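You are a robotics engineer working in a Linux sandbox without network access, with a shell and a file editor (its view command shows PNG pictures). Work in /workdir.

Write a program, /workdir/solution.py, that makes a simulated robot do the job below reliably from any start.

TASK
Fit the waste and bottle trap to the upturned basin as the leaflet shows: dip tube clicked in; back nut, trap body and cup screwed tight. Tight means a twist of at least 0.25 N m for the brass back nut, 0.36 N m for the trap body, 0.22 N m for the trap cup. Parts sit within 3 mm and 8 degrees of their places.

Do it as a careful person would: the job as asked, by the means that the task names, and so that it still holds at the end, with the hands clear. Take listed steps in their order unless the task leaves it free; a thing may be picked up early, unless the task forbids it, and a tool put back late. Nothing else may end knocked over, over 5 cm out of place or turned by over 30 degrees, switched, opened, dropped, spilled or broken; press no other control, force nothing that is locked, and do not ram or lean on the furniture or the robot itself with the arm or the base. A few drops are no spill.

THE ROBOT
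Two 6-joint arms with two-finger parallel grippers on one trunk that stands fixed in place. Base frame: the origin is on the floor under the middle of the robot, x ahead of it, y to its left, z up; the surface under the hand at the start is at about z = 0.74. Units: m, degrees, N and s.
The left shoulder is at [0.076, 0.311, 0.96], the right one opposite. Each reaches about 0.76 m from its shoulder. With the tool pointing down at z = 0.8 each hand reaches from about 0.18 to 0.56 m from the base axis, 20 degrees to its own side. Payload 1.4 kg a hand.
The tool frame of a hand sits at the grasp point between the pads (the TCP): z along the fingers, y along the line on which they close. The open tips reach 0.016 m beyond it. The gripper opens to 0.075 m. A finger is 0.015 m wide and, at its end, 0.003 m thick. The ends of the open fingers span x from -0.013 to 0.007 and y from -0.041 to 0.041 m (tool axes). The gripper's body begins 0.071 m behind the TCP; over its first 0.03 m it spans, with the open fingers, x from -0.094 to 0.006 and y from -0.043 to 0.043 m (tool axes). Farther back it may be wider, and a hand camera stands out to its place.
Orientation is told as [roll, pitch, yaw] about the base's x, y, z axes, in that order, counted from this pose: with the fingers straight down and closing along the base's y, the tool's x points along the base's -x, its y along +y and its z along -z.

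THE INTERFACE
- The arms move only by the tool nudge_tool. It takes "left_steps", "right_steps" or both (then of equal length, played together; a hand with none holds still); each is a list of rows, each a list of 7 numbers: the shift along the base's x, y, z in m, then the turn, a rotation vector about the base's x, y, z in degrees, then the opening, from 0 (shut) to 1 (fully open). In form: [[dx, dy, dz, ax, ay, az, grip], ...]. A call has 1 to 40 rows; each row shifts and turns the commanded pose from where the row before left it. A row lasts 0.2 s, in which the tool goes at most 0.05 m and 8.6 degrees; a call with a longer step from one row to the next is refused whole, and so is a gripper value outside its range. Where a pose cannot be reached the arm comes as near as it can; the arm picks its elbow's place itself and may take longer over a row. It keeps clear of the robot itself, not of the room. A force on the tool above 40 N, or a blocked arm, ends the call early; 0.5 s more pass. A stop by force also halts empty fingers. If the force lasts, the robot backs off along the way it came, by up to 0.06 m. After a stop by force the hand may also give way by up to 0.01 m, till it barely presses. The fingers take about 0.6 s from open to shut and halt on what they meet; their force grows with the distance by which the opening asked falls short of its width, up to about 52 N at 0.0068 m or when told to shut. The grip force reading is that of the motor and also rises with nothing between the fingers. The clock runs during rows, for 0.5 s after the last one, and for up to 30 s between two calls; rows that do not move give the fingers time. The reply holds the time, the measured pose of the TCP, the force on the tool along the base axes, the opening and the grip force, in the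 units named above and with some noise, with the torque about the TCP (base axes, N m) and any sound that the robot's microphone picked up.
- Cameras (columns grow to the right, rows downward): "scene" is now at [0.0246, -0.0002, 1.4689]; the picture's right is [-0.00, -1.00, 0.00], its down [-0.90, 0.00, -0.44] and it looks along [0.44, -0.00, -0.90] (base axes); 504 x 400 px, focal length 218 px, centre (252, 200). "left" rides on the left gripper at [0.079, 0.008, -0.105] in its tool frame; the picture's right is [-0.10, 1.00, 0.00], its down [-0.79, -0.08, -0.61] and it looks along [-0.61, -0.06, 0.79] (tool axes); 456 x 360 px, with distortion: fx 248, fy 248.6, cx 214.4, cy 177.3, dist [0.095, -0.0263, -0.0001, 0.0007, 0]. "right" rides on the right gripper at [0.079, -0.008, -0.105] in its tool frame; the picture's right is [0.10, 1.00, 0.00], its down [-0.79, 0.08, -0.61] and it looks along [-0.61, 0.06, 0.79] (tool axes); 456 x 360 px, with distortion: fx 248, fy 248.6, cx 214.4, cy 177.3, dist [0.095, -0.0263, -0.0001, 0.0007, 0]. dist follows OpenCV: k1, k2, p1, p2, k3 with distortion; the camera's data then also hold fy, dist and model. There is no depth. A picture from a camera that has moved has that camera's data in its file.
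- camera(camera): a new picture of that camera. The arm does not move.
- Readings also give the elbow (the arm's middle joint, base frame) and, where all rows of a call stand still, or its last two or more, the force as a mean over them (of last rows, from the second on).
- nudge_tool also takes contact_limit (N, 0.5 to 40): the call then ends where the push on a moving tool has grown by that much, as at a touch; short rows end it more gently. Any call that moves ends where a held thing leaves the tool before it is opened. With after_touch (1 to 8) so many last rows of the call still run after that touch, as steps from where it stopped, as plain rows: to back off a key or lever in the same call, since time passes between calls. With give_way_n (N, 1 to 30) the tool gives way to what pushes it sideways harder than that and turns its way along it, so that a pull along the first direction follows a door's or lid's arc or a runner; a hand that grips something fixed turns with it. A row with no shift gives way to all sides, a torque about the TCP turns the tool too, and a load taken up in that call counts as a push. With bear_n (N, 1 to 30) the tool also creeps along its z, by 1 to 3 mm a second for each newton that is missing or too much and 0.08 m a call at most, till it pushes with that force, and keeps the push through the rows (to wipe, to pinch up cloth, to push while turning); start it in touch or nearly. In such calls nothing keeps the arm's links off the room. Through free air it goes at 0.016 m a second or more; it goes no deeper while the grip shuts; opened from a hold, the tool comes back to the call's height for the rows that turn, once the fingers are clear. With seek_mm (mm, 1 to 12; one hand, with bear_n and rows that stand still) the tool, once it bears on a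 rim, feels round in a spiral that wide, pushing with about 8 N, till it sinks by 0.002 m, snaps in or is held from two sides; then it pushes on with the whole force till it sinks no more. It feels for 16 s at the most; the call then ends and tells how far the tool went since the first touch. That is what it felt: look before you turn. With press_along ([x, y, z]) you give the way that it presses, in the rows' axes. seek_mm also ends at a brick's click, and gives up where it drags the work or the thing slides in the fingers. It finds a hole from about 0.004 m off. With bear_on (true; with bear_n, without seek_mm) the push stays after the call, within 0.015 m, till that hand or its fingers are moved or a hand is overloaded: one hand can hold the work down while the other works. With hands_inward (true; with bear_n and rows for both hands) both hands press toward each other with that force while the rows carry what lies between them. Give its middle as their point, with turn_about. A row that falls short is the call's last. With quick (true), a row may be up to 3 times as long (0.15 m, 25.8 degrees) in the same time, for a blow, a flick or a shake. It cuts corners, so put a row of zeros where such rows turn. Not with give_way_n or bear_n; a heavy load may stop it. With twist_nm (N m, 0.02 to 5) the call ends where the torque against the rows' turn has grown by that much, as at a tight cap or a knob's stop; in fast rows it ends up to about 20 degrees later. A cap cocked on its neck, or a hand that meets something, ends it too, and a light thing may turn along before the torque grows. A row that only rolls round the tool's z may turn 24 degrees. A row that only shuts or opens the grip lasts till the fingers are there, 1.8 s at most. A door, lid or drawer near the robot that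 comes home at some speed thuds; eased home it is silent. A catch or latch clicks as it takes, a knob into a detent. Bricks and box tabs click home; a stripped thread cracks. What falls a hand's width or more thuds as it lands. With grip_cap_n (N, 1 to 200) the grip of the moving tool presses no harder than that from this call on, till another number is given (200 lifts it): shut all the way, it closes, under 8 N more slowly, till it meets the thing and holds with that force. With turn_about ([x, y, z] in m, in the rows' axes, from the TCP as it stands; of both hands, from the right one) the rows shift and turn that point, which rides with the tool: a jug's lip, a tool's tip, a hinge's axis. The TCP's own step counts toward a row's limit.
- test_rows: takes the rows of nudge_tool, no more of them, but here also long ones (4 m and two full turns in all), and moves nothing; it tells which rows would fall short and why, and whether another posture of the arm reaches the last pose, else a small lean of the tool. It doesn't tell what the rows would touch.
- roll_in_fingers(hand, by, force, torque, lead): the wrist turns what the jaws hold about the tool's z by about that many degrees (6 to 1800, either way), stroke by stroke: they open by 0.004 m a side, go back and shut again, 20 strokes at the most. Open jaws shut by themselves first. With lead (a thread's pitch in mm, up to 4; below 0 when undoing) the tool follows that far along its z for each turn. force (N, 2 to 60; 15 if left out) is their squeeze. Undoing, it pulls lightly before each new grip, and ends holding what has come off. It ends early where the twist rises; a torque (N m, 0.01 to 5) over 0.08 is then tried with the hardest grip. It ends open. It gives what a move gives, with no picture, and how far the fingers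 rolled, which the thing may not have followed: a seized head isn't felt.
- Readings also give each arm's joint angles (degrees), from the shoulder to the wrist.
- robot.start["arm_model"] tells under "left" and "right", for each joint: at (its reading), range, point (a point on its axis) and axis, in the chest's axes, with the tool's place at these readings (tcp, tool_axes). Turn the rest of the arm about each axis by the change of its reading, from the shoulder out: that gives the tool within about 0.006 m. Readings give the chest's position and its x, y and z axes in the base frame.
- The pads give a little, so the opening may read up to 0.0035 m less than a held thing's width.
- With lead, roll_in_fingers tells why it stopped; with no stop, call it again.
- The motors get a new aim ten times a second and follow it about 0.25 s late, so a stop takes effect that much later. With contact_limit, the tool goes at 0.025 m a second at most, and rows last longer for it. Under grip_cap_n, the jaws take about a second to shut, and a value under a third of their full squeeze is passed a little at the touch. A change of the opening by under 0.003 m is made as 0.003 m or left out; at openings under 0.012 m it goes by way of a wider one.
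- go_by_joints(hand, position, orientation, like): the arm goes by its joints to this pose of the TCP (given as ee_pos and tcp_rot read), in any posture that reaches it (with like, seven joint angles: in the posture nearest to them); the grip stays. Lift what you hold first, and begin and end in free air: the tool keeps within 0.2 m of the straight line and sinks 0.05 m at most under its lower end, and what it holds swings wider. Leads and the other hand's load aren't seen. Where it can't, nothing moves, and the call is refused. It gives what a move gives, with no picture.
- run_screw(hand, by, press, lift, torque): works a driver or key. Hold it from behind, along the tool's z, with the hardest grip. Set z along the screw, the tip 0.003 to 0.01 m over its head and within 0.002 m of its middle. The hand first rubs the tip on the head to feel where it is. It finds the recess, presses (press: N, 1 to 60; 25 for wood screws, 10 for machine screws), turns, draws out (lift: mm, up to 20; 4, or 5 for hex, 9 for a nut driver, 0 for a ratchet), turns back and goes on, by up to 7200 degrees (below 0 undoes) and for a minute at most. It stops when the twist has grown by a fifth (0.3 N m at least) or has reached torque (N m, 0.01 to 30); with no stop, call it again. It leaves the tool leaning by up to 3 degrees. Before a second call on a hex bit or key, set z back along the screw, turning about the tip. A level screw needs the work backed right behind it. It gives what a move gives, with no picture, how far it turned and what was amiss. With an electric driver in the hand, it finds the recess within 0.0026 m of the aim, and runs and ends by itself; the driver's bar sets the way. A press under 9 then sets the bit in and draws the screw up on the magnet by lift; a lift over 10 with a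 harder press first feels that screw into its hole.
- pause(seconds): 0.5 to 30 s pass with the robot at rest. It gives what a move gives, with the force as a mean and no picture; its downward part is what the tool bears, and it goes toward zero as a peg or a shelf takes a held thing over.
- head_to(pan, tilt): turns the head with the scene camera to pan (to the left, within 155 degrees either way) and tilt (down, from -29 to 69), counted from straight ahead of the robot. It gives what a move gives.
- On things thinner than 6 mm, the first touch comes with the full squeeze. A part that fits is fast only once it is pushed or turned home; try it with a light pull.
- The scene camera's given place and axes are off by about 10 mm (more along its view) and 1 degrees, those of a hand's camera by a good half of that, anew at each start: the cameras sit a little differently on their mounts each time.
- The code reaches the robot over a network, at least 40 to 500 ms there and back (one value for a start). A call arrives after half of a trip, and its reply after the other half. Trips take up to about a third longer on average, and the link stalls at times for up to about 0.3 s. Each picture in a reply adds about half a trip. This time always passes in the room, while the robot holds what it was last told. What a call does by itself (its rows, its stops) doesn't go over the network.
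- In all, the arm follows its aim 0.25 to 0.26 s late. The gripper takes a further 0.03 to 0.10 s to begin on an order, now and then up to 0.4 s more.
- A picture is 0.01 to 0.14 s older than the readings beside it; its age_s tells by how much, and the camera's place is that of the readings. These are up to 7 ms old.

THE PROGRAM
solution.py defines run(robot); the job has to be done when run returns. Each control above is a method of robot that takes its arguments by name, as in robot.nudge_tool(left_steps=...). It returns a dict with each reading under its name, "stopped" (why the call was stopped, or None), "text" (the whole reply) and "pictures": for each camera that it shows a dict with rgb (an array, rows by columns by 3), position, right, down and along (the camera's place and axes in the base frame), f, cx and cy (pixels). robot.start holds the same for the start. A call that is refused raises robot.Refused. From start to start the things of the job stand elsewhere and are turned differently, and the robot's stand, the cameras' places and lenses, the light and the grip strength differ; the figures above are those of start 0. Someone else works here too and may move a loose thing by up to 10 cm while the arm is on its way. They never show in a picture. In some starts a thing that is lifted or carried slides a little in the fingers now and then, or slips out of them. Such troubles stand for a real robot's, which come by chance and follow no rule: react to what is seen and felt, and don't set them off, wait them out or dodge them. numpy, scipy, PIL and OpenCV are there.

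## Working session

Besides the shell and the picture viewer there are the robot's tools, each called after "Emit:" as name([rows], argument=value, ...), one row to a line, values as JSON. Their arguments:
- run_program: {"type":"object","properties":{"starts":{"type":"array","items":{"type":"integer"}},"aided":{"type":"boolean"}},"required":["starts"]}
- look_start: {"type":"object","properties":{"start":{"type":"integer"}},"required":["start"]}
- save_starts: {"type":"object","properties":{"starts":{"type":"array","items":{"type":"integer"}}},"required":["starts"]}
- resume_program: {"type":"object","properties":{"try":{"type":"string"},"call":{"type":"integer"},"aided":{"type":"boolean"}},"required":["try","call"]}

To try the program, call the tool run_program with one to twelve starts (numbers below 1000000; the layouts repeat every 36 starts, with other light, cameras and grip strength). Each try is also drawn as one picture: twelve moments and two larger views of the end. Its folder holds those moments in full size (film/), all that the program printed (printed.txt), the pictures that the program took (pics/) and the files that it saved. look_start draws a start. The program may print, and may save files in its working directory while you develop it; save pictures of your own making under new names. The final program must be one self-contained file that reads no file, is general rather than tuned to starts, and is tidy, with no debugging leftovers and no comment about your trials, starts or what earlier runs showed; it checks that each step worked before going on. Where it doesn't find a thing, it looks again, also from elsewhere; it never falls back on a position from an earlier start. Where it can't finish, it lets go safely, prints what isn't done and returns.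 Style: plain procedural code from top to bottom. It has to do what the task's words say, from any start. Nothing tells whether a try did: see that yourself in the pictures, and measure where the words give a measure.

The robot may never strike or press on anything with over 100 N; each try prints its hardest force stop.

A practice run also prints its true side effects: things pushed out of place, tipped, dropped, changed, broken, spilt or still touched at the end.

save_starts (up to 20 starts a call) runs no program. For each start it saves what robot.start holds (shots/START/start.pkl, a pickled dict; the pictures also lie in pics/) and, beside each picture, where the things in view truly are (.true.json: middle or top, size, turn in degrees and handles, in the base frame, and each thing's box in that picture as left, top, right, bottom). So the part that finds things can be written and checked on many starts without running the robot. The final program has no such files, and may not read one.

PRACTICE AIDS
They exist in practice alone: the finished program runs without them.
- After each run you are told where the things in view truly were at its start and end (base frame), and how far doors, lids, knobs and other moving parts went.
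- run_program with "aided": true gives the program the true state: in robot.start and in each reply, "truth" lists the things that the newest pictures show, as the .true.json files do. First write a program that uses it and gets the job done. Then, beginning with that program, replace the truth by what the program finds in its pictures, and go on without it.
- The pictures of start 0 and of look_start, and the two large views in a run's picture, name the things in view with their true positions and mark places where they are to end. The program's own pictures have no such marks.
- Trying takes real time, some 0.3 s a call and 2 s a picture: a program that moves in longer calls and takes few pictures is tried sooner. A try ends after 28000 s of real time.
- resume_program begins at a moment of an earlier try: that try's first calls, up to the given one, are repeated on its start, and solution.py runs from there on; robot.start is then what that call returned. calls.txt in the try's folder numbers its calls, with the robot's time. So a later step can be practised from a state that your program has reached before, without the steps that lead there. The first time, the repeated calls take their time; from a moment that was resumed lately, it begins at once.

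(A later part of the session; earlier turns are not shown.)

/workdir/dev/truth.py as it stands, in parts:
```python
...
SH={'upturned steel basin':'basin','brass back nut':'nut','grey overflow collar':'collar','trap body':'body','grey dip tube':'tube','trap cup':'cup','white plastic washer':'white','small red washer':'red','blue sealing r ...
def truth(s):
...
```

View /workdir/dev/z.png

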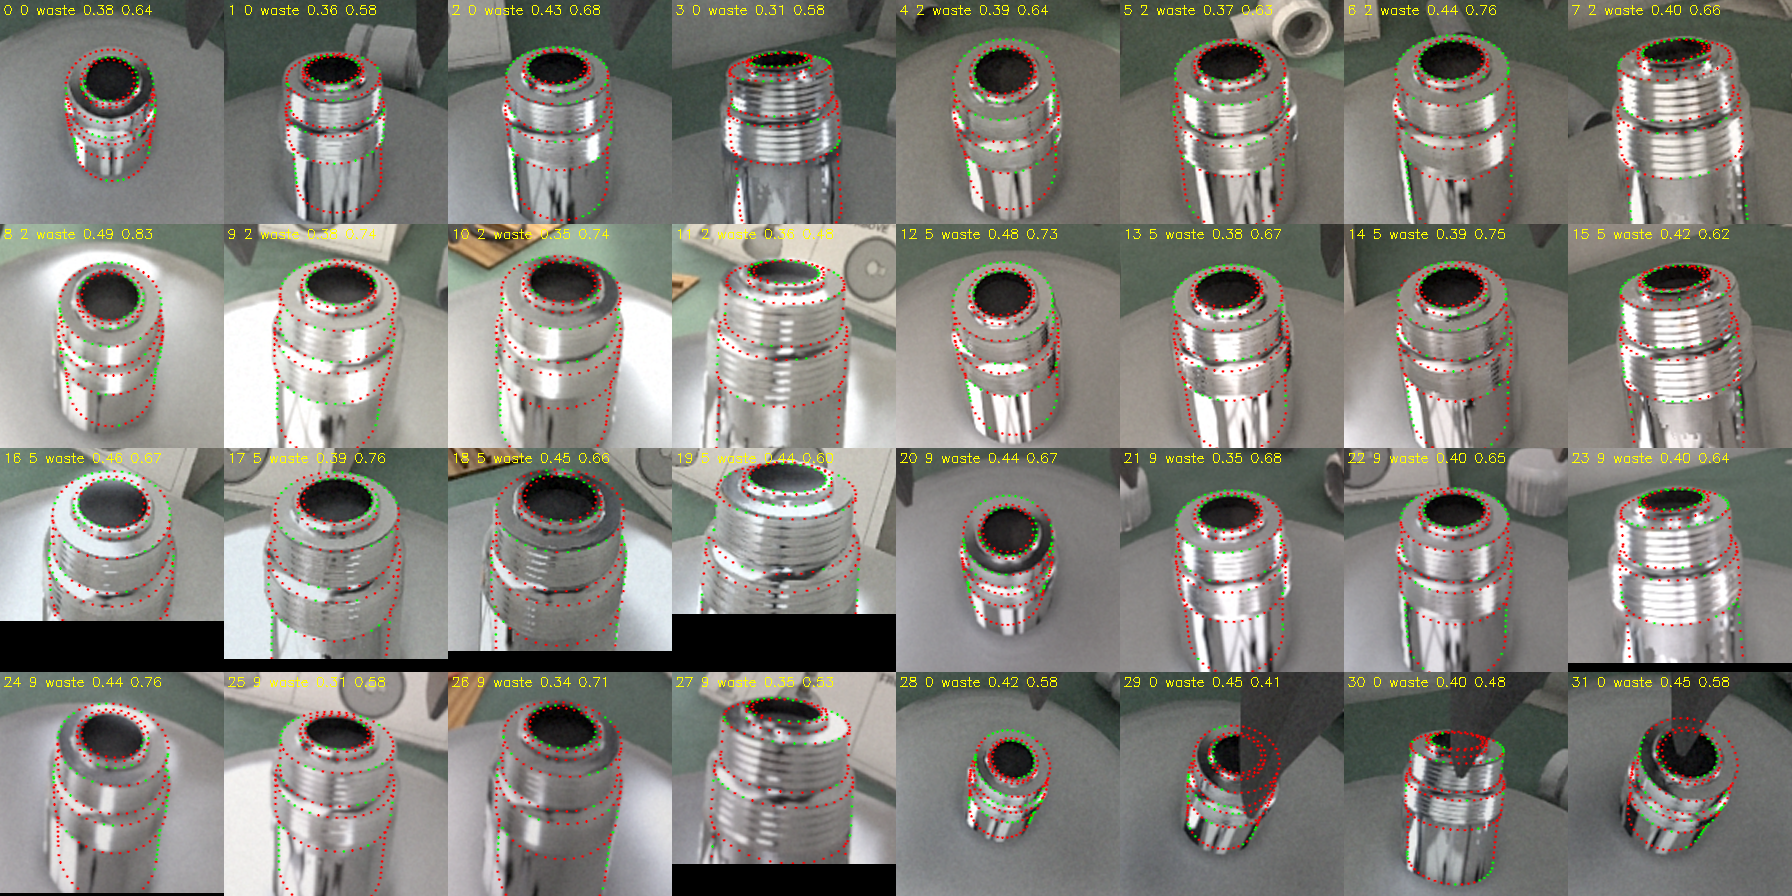

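```bash
cd /workdir; ls; ls dev; cat dev/mo.py
```

```text
dev
pics
runs
shots
solution.py
start0
__pycache__
a1.py
a2.py
a3.py
a4.py
a5.py
a6.py
a7.py
cat.py
crop.py
dv.py
ex.py
fits_waste.pkl
kin.py
lib0.py
list.py
m0.png
m1.png
m2.png
mo.py
mont.py
mount0.pkl
mount2.pkl
mount5.pkl
mount9.pkl
shapes.py
truth.py
vi.py
z.png
z2.png
z3.png
import numpy as np, cv2, pickle
from scipy.spatial.transform import Rotation
np.set_printoptions(precision=4,suppress=True,linewidth=170)
UP=np.array([0.,0,1]); DOWN_POSE=np.diag([-1.,1,-1])
SIDE={'left':1.,'right':-1.}
Q_LOW=np.radians([-148,-88,2,-88,2,-118]); Q_HIGH=np.radians([173,118,175,88,178,118])
UPPER=0.264; FORE=np.hypot(0.245,0.06); FORE_BEND=np.arctan2(0.06,0.245); WRIST=0.074
ROLL_TO_TCP=np.array([0.044,0,0.1663])
S={}
def turn(v): return Rotation.from_rotvec(v).as_matrix()
def turn_of(R): return Rotation.from_matrix(R).as_rotvec()
def rot(rpy): return Rotation.from_euler('xyz',rpy,degrees=True).as_matrix()@DOWN_POSE
def rpy(R): return Rotation.from_matrix(R@DOWN_POSE).as_euler('xyz',degrees=True)
def forward(hand,q):
    """q: azimuth, shoulder, elbow, wrist pitch, wrist lean, roll (right arm's signs for both arms)"""
    q=np.asarray(q,float)
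    az,a,e,w,l,r=np.moveaxis(q,-1,0)
    f=a+e-np.pi/2-FORE_BEND; t=a+e+w-np.pi
    x=0.02+UPPER*np.sin(a)+FORE*np.cos(f)-WRIST*np.sin(t)
    z=0.96+UPPER*np.cos(a)-FORE*np.sin(f)-WRIST*np.cos(t)
    c=np.stack([0.06+x*np.cos(az),0.3*SIDE[hand]+x*np.sin(az),z],-1)
    R=(Rotation.from_euler('ZYX',np.stack([az,t,np.pi/2-l],-1))*Rotation.from_rotvec(-r[...,None]*UP)).as_matrix()@DOWN_POSE
    return c+R@ROLL_TO_TCP,R
def inverse(hand,p,R):
    c=p-R@ROLL_TO_TCP-[0.06,0.3*SIDE[hand],0.96]
    az=np.arctan2(c[...,1],c[...,0])
    M=Rotation.from_rotvec(-az[...,None]*UP).as_matrix()@R@DOWN_POSE
    t=np.arctan2(M[...,0,2],M[...,2,2]); t=np.where(t>2,t-2*np.pi,t)
    l=np.pi/2+np.arcsin(np.clip(M[...,1,2],-1,1))
    r=-np.arctan2(M[...,1,0],M[...,1,1])
    x=np.hypot(c[...,0],c[...,1])-0.02+WRIST*np.sin(t); z=c[...,2]+WRIST*np.cos(t)
    k=(x*x+z*z-UPPER**2-FORE**2)/(2*UPPER*FORE)
    bend=np.arccos(np.clip(k,-1,1))
    a=np.arctan2(x,z)-np.arctan2(FORE*np.sin(bend),UPPER+FORE*np.cos(bend))
    e=bend+FORE_BEND
    return np.stack([az,a,e,t+np.pi-a-e,l,r],-1)
def margin(q):
    lo=Q_LOW.copy(); lo[2]=FORE_BEND
    return np.degrees(np.minimum(q-lo,Q_HIGH-q).min(-1))
def pose(h):
    r=S['r']; return np.array(r[h+'_ee_pos']),rot(r[h+'_tcp_rot'])
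def joints(h): return inverse(h,*pose(h))
def init(robot):
    S.update(robot=robot,r=robot.start,log=[],cmd={},grip={},lag={},dir={})
    for h in SIDE:
        S['cmd'][h]=pose(h); S['grip'][h]=1.0; S['lag'][h]=np.radians([[0.4,1.4,1.2,1.2,1.5,1.1]]*2); S['dir'][h]=np.zeros(6)
def send(h,poses,grips=None,rest=1,**kw):
    rows=[];p0,R0=S['cmd'][h]
    for i,(p,R) in enumerate(poses):
        g=S['grip'][h] if grips is None else grips[i]
        d=p-p0;v=np.degrees(turn_of(R@R0.T)); n=int(max(np.linalg.norm(d)/0.049,np.linalg.norm(v)/8.5))+1
        rows+=[[*map(float,d/n),*map(float,v/n),float(g)]]*n
        p0,R0=p,R
    rows+=[[0,0,0,0,0,0,float(g)]]*rest
    S['grip'][h]=g
    for i in range(0,len(rows),40):
        r=S['r']=S['robot'].nudge_tool(**{h+'_steps':rows[i:i+40]},**kw)
        if r['stopped']: break
    S['cmd'][h]=pose(h) if r['stopped'] else (p0,R0)
    if r['stopped'] or 'short' in r['text'] or 'sound' in r['text'] or 'hear' in r['text']: print('   !!',extra(r))
    return r
STD=('t:','left_','right_','chest','head pan','left joints','right joints')
def extra(r): return ' | '.join(l for l in r['text'].split('\n') if not l.startswith(STD))
def follow(h,path,grips=None,rest=1,**kw):
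    q0=joints(h); qs=inverse(h,np.array([p for p,R in path]),np.array([R for p,R in path]))
    if margin(qs).min()<2: print('   margin',margin(qs).min(),np.degrees(qs[margin(qs).argmin()]))
    off=inverse(h,*S['cmd'][h])-q0; way=np.zeros(6); poses=[]; ref=q0.copy()
    for q in qs:
        d=q-ref; mv=abs(d)>np.radians(0.03)
        way=np.where(mv,np.sign(d),way); ref=np.where(mv,q,ref)
        off=np.where(way>0,S['lag'][h][0],np.where(way<0,-S['lag'][h][1],off))
        poses.append(forward(h,q+off))
    r=send(h,poses,grips,rest,**kw)
    q1=joints(h); S['last']=(way,np.degrees(q1-qs[-1]),np.degrees(off))
    if not r['stopped'] and S.get('learn',True):
        seen=qs[-1]+off-q1
        for j in range(6):
            if way[j]:
                k=0 if way[j]>0 else 1
                if abs(q1[j]-q0[j])>np.radians(0.05) or True:
                    S['lag'][h][k,j]+=S.get('gain',0.7)*(way[j]*seen[j]-S['lag'][h][k,j])
        S['lag'][h]=np.clip(S['lag'][h],0,np.radians(4))
    return r
def line(p0,R0,p1,R1,step=0.03,deg=6):
    v=turn_of(R1@R0.T); n=int(max(np.linalg.norm(p1-p0)/step,np.degrees(np.linalg.norm(v))/deg))+1
    return [(p0+(p1-p0)*k/n,turn(v*k/n)@R0) for k in range(1,n+1)]
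def go(h,p,R=None,step=0.03,deg=6,grip=None,**kw):
    p0,R0=pose(h); R=R0 if R is None else R
    if grip is not None: S['grip'][h]=grip
    return follow(h,line(p0,R0,np.array(p,float),R,step,deg),**kw)
def settle(h,p,R,tol=0.0007,n=4):
    for i in range(n):
        if np.linalg.norm(pose(h)[0]-p)<tol: break
        go(h,p,R)
    return pose(h)[0]-p
def grip(h,g,rows=1,**kw):
    S['grip'][h]=g
    return send(h,[S['cmd'][h]],rest=rows-1,**kw)
def tilted(az,tilt):
    return rot([0,-tilt,az])
def bearing(h,p): return np.degrees(np.arctan2(p[1]-0.3*SIDE[h],p[0]-0.06))
def pic(c,name=None):
    r=S['robot'].camera(camera=c); p=r['pictures'][c]
    if 'truth' in r: S['truth']=r['truth']
    if name:
        cv2.imwrite(f'x_{name}.png',p['rgb'][:,:,::-1])
        pickle.dump(dict(name=name,cam=c,pic=p,read={k:v for k,v in S['r'].items() if k not in('pictures','text')},truth=r.get('truth'),cmd=dict(S['cmd'])),open(f'x_{name}.pkl','wb'))
    return p
```

```bash
cd /workdir; cat dev/vi.py
```

```text
from mo import *
def unit(v): return v/np.linalg.norm(v,axis=-1,keepdims=True).clip(1e-12)
def make_view(pic):
    rgb=pic['rgb'].astype(np.float32)
    soft=cv2.GaussianBlur(np.sqrt(rgb+8)*16,(0,0),0.8)
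    gx=cv2.Sobel(soft,cv2.CV_32F,1,0,scale=1/8); gy=cv2.Sobel(soft,cv2.CV_32F,0,1,scale=1/8)
    xx,yy,xy=(gx*gx).mean(2),(gy*gy).mean(2),(gx*gy).mean(2)
    tint=np.log(cv2.GaussianBlur(rgb,(0,0),1.0)+4)
    return dict(rgb=rgb,gx=gx,gy=gy,flow=np.dstack([xx-yy,2*xy])/(xx+yy+4)[...,None],
        warm=tint[...,0]-tint[...,1],cool=tint[...,2]-tint[...,1],light=tint.mean(2),
        eye=np.array(pic['position'],float),axes=Rotation.from_matrix(np.array([pic['right'],pic['down'],pic['along']])).as_matrix(),
        f=np.array([pic['f'],pic.get('fy',pic['f'])]),c=np.array([pic['cx'],pic['cy']]),k=np.array(pic.get('dist',[0,0]))[:2],
        free=np.pad(np.ones((rgb.shape[0]-6,rgb.shape[1]-6),np.float32),3))
def project(view,X):
    v=(X-view['eye'])@view['axes'].T
    u=v[...,:2]/v[...,2:].clip(0.005); r2=(u*u).sum(-1,keepdims=True).clip(0,2.5)
    return u*(1+view['k'][0]*r2+view['k'][1]*r2*r2)*view['f']+view['c']
def ray(view,px):
    d=(np.asarray(px,float)-view['c'])/view['f']; u=d
    for _ in range(6):
        r2=(u*u).sum(-1,keepdims=True); u=d/(1+view['k'][0]*r2+view['k'][1]*r2*r2)
    return np.concatenate([u,np.ones_like(u[...,:1])],-1)@view['axes']
def on_level(view,px,z):
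    d=ray(view,px); return view['eye']+d*(z-view['eye'][2])/d[...,2:]
def sample(img,px,how=cv2.INTER_LINEAR):
    flat=px.reshape(-1,2).astype(np.float32); n=len(flat)
    grid=np.pad(flat,((0,-n%1024+1024*(n==0)),(0,0))).reshape(-1,1024,2)
    out=cv2.remap(img,grid,None,how)
    return out.reshape((-1,)+img.shape[2:])[:n].reshape(px.shape[:-1]+img.shape[2:])
def solid(profile,origin=(0,0,0),axes=np.eye(3),hexagon=False,smooth=()):
    """profile: (radius, height) corners in mm, anticlockwise"""
    P=np.array(profile,float); z0=P[:,1].min()-2
    cut=np.zeros((int((P[:,1].max()-z0+2)*4),int(P[:,0].max()*4)+8),np.uint8)
    cv2.fillPoly(cut,[np.round((P-[0,z0])*64).astype(np.int32)],1,shift=4)
    cut=cv2.erode(cut,np.ones((3,3),np.uint8))
    return dict(P=P/1000,cut=cut,z0=z0/1000,origin=np.array(origin)/1000,axes=np.array(axes,float),hexagon=hexagon,smooth=smooth)
def hex_stretch(s,angle,r):
    if not s['hexagon']: return np.ones_like(angle)
    return np.where(r>0.0245,1/np.cos((angle+np.pi/6)%(np.pi/3)-np.pi/6),1)
def inside(shape,c,A,X):
    hit=np.zeros(X.shape[:-1],bool)
    for s in shape:
        L=((X-c)@A-s['origin'])@s['axes']; r=np.hypot(L[...,0],L[...,1])
        if s['hexagon']: r=np.maximum(r/hex_stretch(s,np.arctan2(L[...,1],L[...,0]),r),np.minimum(r,0.0245))
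        i=np.round((L[...,2]-s['z0'])*4000).astype(int).clip(0,s['cut'].shape[0]-1); j=np.round(r*4000).astype(int).clip(0,s['cut'].shape[1]-1)
        hit|=s['cut'][i,j]>0
    return hit
def outline(shape,c,A,eye,others=(),gap=0.003):
    """visible edge points: place, tangent, outward direction (zero on creases), label"""
    X=[];T=[];O=[];I=[]
    for k,s in enumerate(shape):
        B=A@s['axes']; o=c+A@s['origin']; e=(eye-o)@B; P=s['P']
        side=np.roll(P,-1,0)-P; face=unit(np.c_[side[:,1],-side[:,0]])
        for i,(r,z) in enumerate(P):
            parts=[]
            if r>0 and i not in s['smooth']:
                a=(np.arange(int(2*np.pi*r/gap))+0.5)*2*np.pi/int(2*np.pi*r/gap)
                g=hex_stretch(s,a,r); x=np.c_[r*g*np.cos(a),r*g*np.sin(a),a*0+z]
                if s['hexagon'] and r>0.0245: a=np.round(a/(np.pi/3))*np.pi/3
                n0,n1=[np.c_[f[0]*np.cos(a),f[0]*np.sin(a),a*0+f[1]] for f in (face[i-1],face[i])]
                f0,f1=((n0*(e-x)).sum(1)>0),((n1*(e-x)).sum(1)>0)
                convex=face[i-1,0]*face[i,1]-face[i-1,1]*face[i,0]>0
                keep=(f0|f1) if convex else (f0&f1)
                parts.append((x[keep],np.c_[-np.sin(a),np.cos(a),a*0][keep],((n0+n1)*(f0^f1)[:,None])[keep],a[keep]*0))
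            if face[i,0]>0.05 and not s['hexagon']:
                cos=(face[i,0]*r+face[i,1]*(z-e[2]))/(face[i,0]*np.hypot(e[0],e[1])+1e-9)
                n=int(np.linalg.norm(side[i])/gap+0.5)
                if abs(cos)<1 and n:
                    u=(np.arange(n)+0.5)/n; rz=P[i]+u[:,None]*side[i]
                    for a in np.arctan2(e[1],e[0])+np.arccos(cos)*np.array([-1,1]):
                        m=np.array([[np.cos(a),np.sin(a),0],[0,0,1]])
                        parts.append((rz@m,np.tile(unit(side[i])@m,(n,1)),np.tile(face[i]@m,(n,1)),u))
            for x,t,n,u in parts:
                X.append(x@B.T+o);T.append(t@B.T);O.append(n@B.T);I.append(np.c_[u*0+k,u*0+i,u])
    X,T,O,I=map(np.concatenate,(X,T,O,I))
    way=X[:,None]+unit(eye-X)[:,None]*np.r_[np.arange(0.0005,0.02,0.001),np.arange(0.02,0.09,0.002)][:,None]
    hidden=inside(shape,c,A,way).any(1)
    for sh,c2,A2 in others: hidden|=inside(sh,c2,A2,way).any(1)
    return X[~hidden],T[~hidden],O[~hidden],I[~hidden]
def flatten(view,X,T,O):
    px=project(view,X); t=unit(project(view,X+T*1e-4)-px); n=np.stack([t[...,1],-t[...,0]],-1)
    s=((project(view,X+O*1e-4)-px)*n).sum(-1)
    return px,n*np.where(s<0,-1,1)[...,None]
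def find_edges(view,px,n,reach):
    steps=np.arange(-reach-0.5,reach+0.51,0.5); pts=px[:,None]+steps[:,None]*n[:,None]
    gx,gy=sample(view['gx'],pts,cv2.INTER_CUBIC),sample(view['gy'],pts,cv2.INTER_CUBIC)
    nx,ny=n[:,0,None,None],n[:,1,None,None]
    along=np.sqrt(((gx*nx+gy*ny)**2).mean(2)); across=np.sqrt(((gy*nx-gx*ny)**2).mean(2))
    mid=along[:,1:-1]; peak=(mid>=along[:,:-2])&(mid>along[:,2:])
    power=(mid-1.2*across[:,1:-1]).clip(0)*peak
    best=(np.sqrt(power)*np.exp(-0.5*(steps[1:-1]/reach)**2)).argmax(1); k=np.arange(len(px))
    a,b,c=along[k,best],along[k,best+1],along[k,best+2]
    p=power[k,best]
    return steps[best+1]+0.25*((a-c)/(a-2*b+c-1e-6)).clip(-1,1),p*p/(p*p+4)*(sample(view['free'],px)>0.99)
def slopes(view,X,n,c):
    px=project(view,X); G=np.stack([((project(view,X+d*1e-5)-px)*n).sum(1)*1e5 for d in np.eye(3)],1)
    return np.c_[G,np.cross(X-c,G)]
def refine(view,shape,c,A,loose,others=(),reaches=(4,3,2,1.5,1.5),prior=None):
    """Fit the outline to the picture's edges. loose: expected error of place (m) and turn (degrees)."""
    c0,A0=prior or (c,A); W=np.diag(1/np.r_[np.broadcast_to(loose[0],3),np.radians(np.broadcast_to(loose[1],3))]**2)
    for reach in reaches:
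        X,T,O,I=outline(shape,c,A,view['eye'],others); px,n=flatten(view,X,T,O)
        off,sure=find_edges(view,px,n,reach); J=slopes(view,X,n,c)
        sure=sure*np.where(O.any(1),1,0.6); away=np.r_[c-c0,turn_of(A@A0.T)]; d=np.zeros(6)
        for _ in range(6):
            w=sure/(1+((off-J@d)/(0.3*reach))**2)**2
            H=J.T@(J*w[:,None])+W; d=np.linalg.solve(H,J.T@(w*off)-W@away)
        c=c+d[:3];A=turn(d[3:])@A
    seen=sample(view['free'],px)>0.99
    full=np.where(O.any(1),1,0.6)*seen
    return dict(c=c,A=A,fit=(sure*(abs(off-J@d)<0.8)).sum()/(full.sum()+3),seen=seen.mean() if len(seen) else 0,cov=np.linalg.inv(H),dbg=(X,px,n,off-J@d,w,I,J))
def edge_score(view,px,n):
    f=sample(view['flow'],px); return f[...,0]*(n[...,0]**2-n[...,1]**2)+f[...,1]*2*n[...,0]*n[...,1]
FINGER=np.array([(-38.6,0,-30.6),(-18.9,0,0),(-5.9,0,14.8),(-2.4,0,15.6),(6,1.5,19.3),(7.4,6.3,-14.1),(8.7,12.6,-32.9),(10.3,19.5,-54),(14.5,16.7,-64.5)])/1000
def nominal_mount(h):
    s=SIDE[h]
    return np.array([0.079,0.008*s,-0.105]),Rotation.from_matrix([[-0.1*s,0.995,0],[-0.787,-0.079*s,-0.612],[-0.609,-0.061*s,0.791]]).as_matrix()
def finger_edges(width):
    X=[];T=[]
    for s in (1,-1):
        P=(FINGER+[0,width/2,0])*[1,s,1]
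        for a,b in zip(P,P[1:]):
            n=max(2,int(np.linalg.norm(b-a)/0.002))
            X.append(a+(b-a)*(np.arange(n)[:,None]+0.5)/n); T.append(np.tile(unit(b-a),(n,1)))
    return np.concatenate(X),np.concatenate(T)
def calibrate(h,pics,width=0.075):
    eye,axes=nominal_mount(h); views=[dict(make_view(p),eye=eye,axes=axes) for p in pics]
    X,T=finger_edges(width); g=np.arange(-18,18.1,1.2)/1000; G=np.stack(np.meshgrid(g,g,g),-1).reshape(-1,3)
    px=project(views[0],X[::3]+G[:,None]); n=flatten(views[0],X,T,T*0)[1][::3]
    both=dict(flow=cv2.GaussianBlur(sum(v['flow'] for v in views),(0,0),0.8))
    c=G[edge_score(both,px,n).mean(1).argmax()]; A=np.eye(3); W=np.diag(1/np.r_[[0.006]*3,[0.008]*3]**2)
    for reach in (3,3,2,2,1.5,1.5):
        Y=X@A.T+c; px,n=flatten(views[0],Y,T@A.T,T*0); J=np.tile(slopes(views[0],Y,n,c),(len(views),1))
        off,sure=map(np.concatenate,zip(*[find_edges(v,px,n,reach) for v in views]))
        w=sure/(1+(off/(0.4*reach))**2)**2*3/len(views)
        d=np.linalg.solve(J.T@(J*w[:,None])+W,J.T@(w*off)-W@np.r_[c,turn_of(A)]); c=c+d[:3];A=turn(d[3:])@A
    return (eye-c)@A,axes@A,(sure*(abs(off)<0.8)).mean()
def mount_view(view,mount,p,R,width):
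    view=dict(view,eye=p+R@mount[0],axes=mount[1]@R.T); free=view['free'].copy()
    for s in (1,-1):
        P=(np.vstack([FINGER,[(-0.06,0,-0.055),(0.014,0.02,-0.07),(-0.02,0.03,-0.07)]])+[0,width/2,0])*[1,s,1]
        cv2.fillPoly(free,[np.round(project(view,np.roll(P[[0,1,2,3,4,5,6,7,8,10,11,9]],0,0)@R.T+p)).astype(np.int32)],0)
    cv2.fillPoly(free,[np.round(project(view,np.array([(0.008,-0.09,-0.066),(0.008,0,-0.066),(0.008,0.09,-0.066),(0.008,0.09,-0.12),(0.008,0,-0.16),(0.008,-0.09,-0.12)])@R.T+p)).astype(np.int32)],0)
    view['free']=cv2.erode(free,np.ones((5,5),np.uint8))
    return view
def slope_map(img,scale):
    img=cv2.GaussianBlur(img,(0,0),1.2)
    g=np.dstack([cv2.Sobel(img,cv2.CV_32F,1,0,scale=1/8),cv2.Sobel(img,cv2.CV_32F,0,1,scale=1/8)])
    return g/np.sqrt((g*g).sum(2,keepdims=True)+scale**2)
def search(view,shape,c,turns,span,depths=(0.9,0.95,1,1.05,1.1),cue=None,others=(),keep=4):
    """Slide the outline over the picture; returns the best poses as (score, c, A)."""
    maps=np.dstack([cv2.GaussianBlur(view['flow'],(0,0),1.0)*1.4,slope_map(cue,0.02) if cue is not None else view['flow']*0])*view['free'][...,None]
    maps=np.dstack([maps,view['free']])
    m=int(span*view['f'][0]/np.linalg.norm(c-view['eye']))+1; pad=m+200
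    maps=np.pad(maps,((pad,pad),(pad,pad),(0,0))); found=[]
    for A in turns:
        X,T,O,I=outline(shape,c,A,view['eye'],others); k=max(1,len(X)//130); X,T,O=X[::k],T[::k],O[::k]
        edge=O.any(1)
        for depth in depths:
            c1=view['eye']+(c-view['eye'])*depth
            px,n=flatten(view,X+c1-c,T,O); w=np.where(edge,1,0.5)
            weights=np.c_[(n[:,0]**2-n[:,1]**2)*w,2*n[:,0]*n[:,1]*w,-n*edge[:,None],0.15*w].astype(np.float32)
            score=np.zeros((2*m+1,2*m+1),np.float32)
            for (x,y),v in zip(np.round(px).astype(int)+pad,weights):
                if m<=x<maps.shape[1]-m and m<=y<maps.shape[0]-m: score+=maps[y-m:y+m+1,x-m:x+m+1]@(v*[1,1,1,1,-1]).astype(np.float32)
            y,x=np.unravel_index(score.argmax(),score.shape)
            d=unit(ray(view,project(view,c1)+[x-m,y-m])); d0=unit(c1-view['eye'])
            found.append((score.max()/w.sum()+0.15,view['eye']+d*np.linalg.norm(c1-view['eye']),turn(np.cross(d0,d)*0.5)@A))
    found.sort(key=lambda f:-f[0]); best=[]
    for f in found:
        if len(best)<keep and all(np.linalg.norm(project(view,f[1])-project(view,b[1]))>4 or np.linalg.norm(turn_of(f[2]@b[2].T))>0.3 for b in best): best.append(f)
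    return best
```

```bash
cd /workdir; cat dev/shapes.py dev/dv.py dev/a7.py dev/ex.py dev/truth.py
```

```text
from vi import *
ALONG_X=[[0,0,1],[0,1,0],[-1,0,0]]
def ring(r0,r1,h): return [(r0,0),(r1,0),(r1,h),(r0,h)]
PROF=dict(
 rubber=[dict(profile=ring(23.5,29.5,6))],
 white=[dict(profile=ring(23.5,29.5,3))],
 red=[dict(profile=ring(14.5,20,3))],
 blue=[dict(profile=[(26,1.2),(27.2,0),(28.8,0),(30,1.2),(30,2.8),(28.8,4),(27.2,4),(26,2.8)])],
 collar=[dict(profile=ring(23.5,29,20)),dict(profile=[(7,28),(9,28),(9,52),(7,52)],origin=(0,0,10),axes=ALONG_X)],
 nut=[dict(profile=ring(23.2,29.5,2)),dict(profile=[(23.2,1),(26.5,1),(26.5,11),(23.2,11)],hexagon=True)],
 tube=[dict(profile=ring(14,16,80))],
 cup=[dict(profile=[(26,0),(30,0),(30,38),(25,48),(0,48),(0,45),(26,45)])],
 body=[dict(profile=[(21.5,0),(26,0),(26,14),(24,14),(24,17),(29.5,21),(29.5,58),(25,58),(25,71),(21.5,71)]),dict(profile=[(14,26),(17,26),(17,58.5),(14,58.5)],origin=(0,0,40),axes=ALONG_X)],
 waste=[dict(profile=[(11.5,-62),(21,-62),(21,-33),(22.3,-33),(22.3,-19),(20.5,-16),(20.5,-3),(13.2,-3),(13.2,0),(11.5,0)])],
 basin=[dict(profile=[(0,-132),(132,-132),(132,-130),(124,-130),(120,-112),(110,-90),(95,-76),(70,-67),(40,-63),(0,-62)],smooth=(4,5,6,7,8))],
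)
def build(n): return [solid(**k) for k in PROF[n]]
from vi import *
from truth import SH
import glob
def load(f):
    d=pickle.load(open(f,'rb')); d['view']=make_view(d['pic']); d['f']=f; return d
def load5():
    L=pickle.load(open('/workdir/runs/005_start0/log.pkl','rb'))
    for d in L: d['view']=make_view(d['pic']); d['f']='005'+d['name']
    return L
def things(d,name): return [t for t in d['truth'] if SH.get(t['name'])==name]
def draw(view,items,box=None,sc=3,text=''):
    im=cv2.resize(view['rgb'][:,:,::-1].astype(np.uint8),None,fx=sc,fy=sc,interpolation=cv2.INTER_CUBIC)
    im=(255*(im/255.)**0.8).astype(np.uint8)
    for px,w in items:
        for p,k in zip(px,w*np.ones(len(px))):
            if abs(p).max()<2000: cv2.circle(im,tuple(np.round(((p+0.5)*sc-0.5)*8).astype(int)),8 if sc>1.6 else 5,(0,255,0) if k>0.25 else (0,0,255),-1,cv2.LINE_AA,3)
    if box is not None:
        (x,y),hw=box; x=int(np.clip(x,0,455)*sc);y=int(np.clip(y,0,359)*sc);hw=int(hw*sc)
        im=cv2.copyMakeBorder(im,hw,hw,hw,hw,0)[y:y+2*hw,x:x+2*hw]
    im=im[::-1,::-1].copy(); cv2.putText(im,text,(3,14),0,0.45,(0,255,255),1)
    return im
def sheet(ims,cols,out='/workdir/dev/z.png'):
    ims=list(ims)
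    while len(ims)%cols: ims.append(ims[0]*0)
    cv2.imwrite(out,np.vstack([np.hstack(ims[i:i+cols]) for i in range(0,len(ims),cols)]))
import os
_M={}
def mounts(s):
    f=f'/workdir/dev/mount{s}.pkl'
    if s not in _M:
        if not os.path.exists(f):
            d=pickle.load(open(f'/workdir/shots/{s}/start.pkl','rb')); pickle.dump({h:calibrate(h,[d['pictures'][h]]) for h in SIDE},open(f,'wb'))
        _M[s]=pickle.load(open(f,'rb'))
    return _M[s]
def prep(d,s):
    h=d['cam'];r=d['read'];d['p']=np.array(r[h+'_ee_pos']);d['R']=rot(r[h+'_tcp_rot']);d['s']=s
    d['view']=mount_view(d['view'],mounts(s)[h],d['p'],d['R'],r[h+'_grip_width']);return d
def dataset(pat='009_start*/x_*'):
    out=[]
    for f in sorted(glob.glob(f'/workdir/runs/{pat}.pkl')):
        d=load(f)
        if d['cam']!='scene': out.append(prep(d,int(f.split('start')[1].split('/')[0])))
    return out
def Rz(a): return turn(UP*np.radians(a))
HT=dict(rubber=6,white=3,red=3,blue=4,collar=20,nut=11,cup=48)
def guess(t,name):
    c=np.array(t['centre'])
    if name in('waste','basin'): return c+[0,0,0.066],[np.eye(3)]
    if name=='collar': return c-[0,0,.01]-Rz(t['yaw'])[:,0]*0.0115,[Rz(t['yaw'])]
    if name=='nut': return c-[0,0,.005],[Rz(t['yaw']+a) for a in(0,30)]
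    if name in HT: return c-[0,0,HT[name]/2000],[np.eye(3)]
import sys; sys.path.insert(0,'dev')
from dv import *; from shapes import *; import time
D=dataset()+[prep(d,0) for d in load5() if 'leaf' not in d['name']]
print([ (s,h,np.round(mounts(s)[h][0]*1e3,1),round(mounts(s)[h][2],2)) for s in(0,2,5,9) for h in SIDE])
ims=[];out=[]
for d in D:
    v=d['view']
    for name in sys.argv[1:]:
        for t in things(d,'basin' if name=='waste' else name):
            c,As=guess(t,name);px=project(v,c);dist=np.linalg.norm(c-v['eye'])
            if not(35<px[0]<420 and 25<px[1]<230 and dist<0.23 and (c-v['eye'])@v['axes'][2]>0): continue
            sh=build(name);cue={'rubber':-v['warm'],'white':-v['warm'],'blue':-v['warm'],'waste':None}.get(name,v['warm'])
            t0=time.time();F=[dict(refine(v,sh,c1,A1,(0.02,6)),score=s) for s,c1,A1 in search(v,sh,c,As,0.025,cue=cue)]
            f=max(F,key=lambda f:f['fit']+f['score']*.5)
            X,px,n,res,w,I,J=f['dbg'];ims.append(draw(v,[(px,w)],(px.mean(0),70),1.6,'%d %d %s %.2f %.2f'%(len(ims),d['s'],name,f['fit'],f['score'])))
            out.append((name,d,f,c))
sheet(ims[:40],8);pickle.dump([(n,d['f'],d['name'],d['s'],f['c'],f['A'],f['fit'],c) for n,d,f,c in out],open('dev/fits_%s.pkl'%sys.argv[1],'wb'));print(len(ims),time.time()-t0)
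from mo import *
from truth import SH
def T(name,near=None):
    c=[t for t in S['r'].get('truth',S.get('truth')) if SH.get(t['name'])==name]
    if near is not None: c.sort(key=lambda t:np.linalg.norm(np.array(t['centre'])-near))
    return c[0] if c else None
def C(name,near=None): return np.array(T(name,near)['centre'])
def st(h,tag='',*names):
    r=S['r']; p,R=pose(h)
    print(tag,'t%.0f'%r['t'],np.round(p*1e3,1),r[h+'_tcp_rot'],'F',r[h+'_contact_force'],'T',r[h+'_wrist_torque'],'w',r[h+'_grip_width'],r[h+'_grip_force'],*[(n,t['centre'],t['yaw'],t['tilt'],t['size'] if n in('rubber','blue') else '') for n in names for t in [T(n,p)] if t])
def init2(robot):
    init(robot); S['gain']=0.0
    for h in SIDE: S['lag'][h]=np.radians([[0.25,1.15,1.05,0.8,0.55,0.8],[0.3,1.5,1.05,1.0,0.6,0.85]])
def say(*a):
    with open('log.txt','a') as f: __builtins__['print'](*a,file=f)
import mo; mo.print=say; print=say
def swing(h,q1,deg=7):
    q0=joints(h); n=int(np.degrees(abs(q1-q0).max())/deg)+1
    p,R=forward(h,q0+(q1-q0)*np.linspace(0,1,n+1)[1:,None])
    return follow(h,list(zip(p,R)))
def park(h): swing(h,np.radians([65*SIDE[h],-10,100,80,90,0]))
def least_tilt(h,p,lo=0,az=None,m=6):
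    for t in range(lo,80,3):
        R=tilted(bearing(h,p) if az is None else az,t)
        if margin(inverse(h,p,R))>m and np.degrees(inverse(h,p,R)[2])>32: return t
def travel(h,p,R,z=0.98):
    p=np.array(p,float); p0,R0=pose(h); via=[]
    for a,Ra in((p0,R0),(p,R)):
        b=np.array([a[0],a[1],max(z,a[2])]); q=inverse(h,b,Ra)
        while margin(q)<4:
            s=np.array([0.06,0.3*SIDE[h],b[2]]); d=b-s; n=np.linalg.norm(d)
            b=b+d/n*(0.01 if n<0.3 else -0.01); q=inverse(h,b,Ra)
        via.append((b,Ra,q))
    if np.linalg.norm(via[0][0]-p0)>0.005: go(h,*via[0][:2])
    swing(h,via[1][2]); go(h,p,R)
import json,pickle,numpy as np
SH={'upturned steel basin':'basin','brass back nut':'nut','grey overflow collar':'collar','trap body':'body','grey dip tube':'tube','trap cup':'cup','white plastic washer':'white','small red washer':'red','blue sealing ring':'blue','thick rubber washer':'rubber','washer board':'board'}
def truth(s):
    T={}
    for c in ('scene','left','right'):
        for t in json.load(open(f'/workdir/shots/{s}/pics/000_{c}.true.json'))['things']:
            T[(t['name'],tuple(t['centre']))]=t
    out={}
    for (n,c),t in sorted(T.items()):
        n=SH.get(n,n)
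        if n in out: n+='2'
        out[n]=t
    return out
```

```bash
cd /workdir; python - <<'E'
import sys; sys.path.insert(0,'dev')
from truth import *
import collections
z=collections.defaultdict(set)
for s in range(36):
    for n,t in truth(s).items():
        if n.rstrip('2') in SH.values(): z[n].add(tuple(sorted(t['size'])))
for n in z: print(n,sorted(z[n])[:3],len(z[n]))
E
python dev/a7.py rubber white cup collar | tail -1
```

```text
blue [(0.004, 0.06, 0.06)] 1
nut [(0.011, 0.059, 0.061)] 1
tube [(0.032, 0.032, 0.08)] 1
collar [(0.02, 0.058, 0.081)] 1
red [(0.003, 0.04, 0.04)] 1
rubber [(0.006, 0.059, 0.059)] 1
rubber2 [(0.006, 0.059, 0.059)] 1
body [(0.059, 0.071, 0.088)] 1
cup [(0.048, 0.06, 0.06)] 1
basin [(0.132, 0.264, 0.264)] 1
board [(0.014, 0.184, 0.25)] 1
white [(0.003, 0.059, 0.059)] 1
23 0.13272857666015625
```

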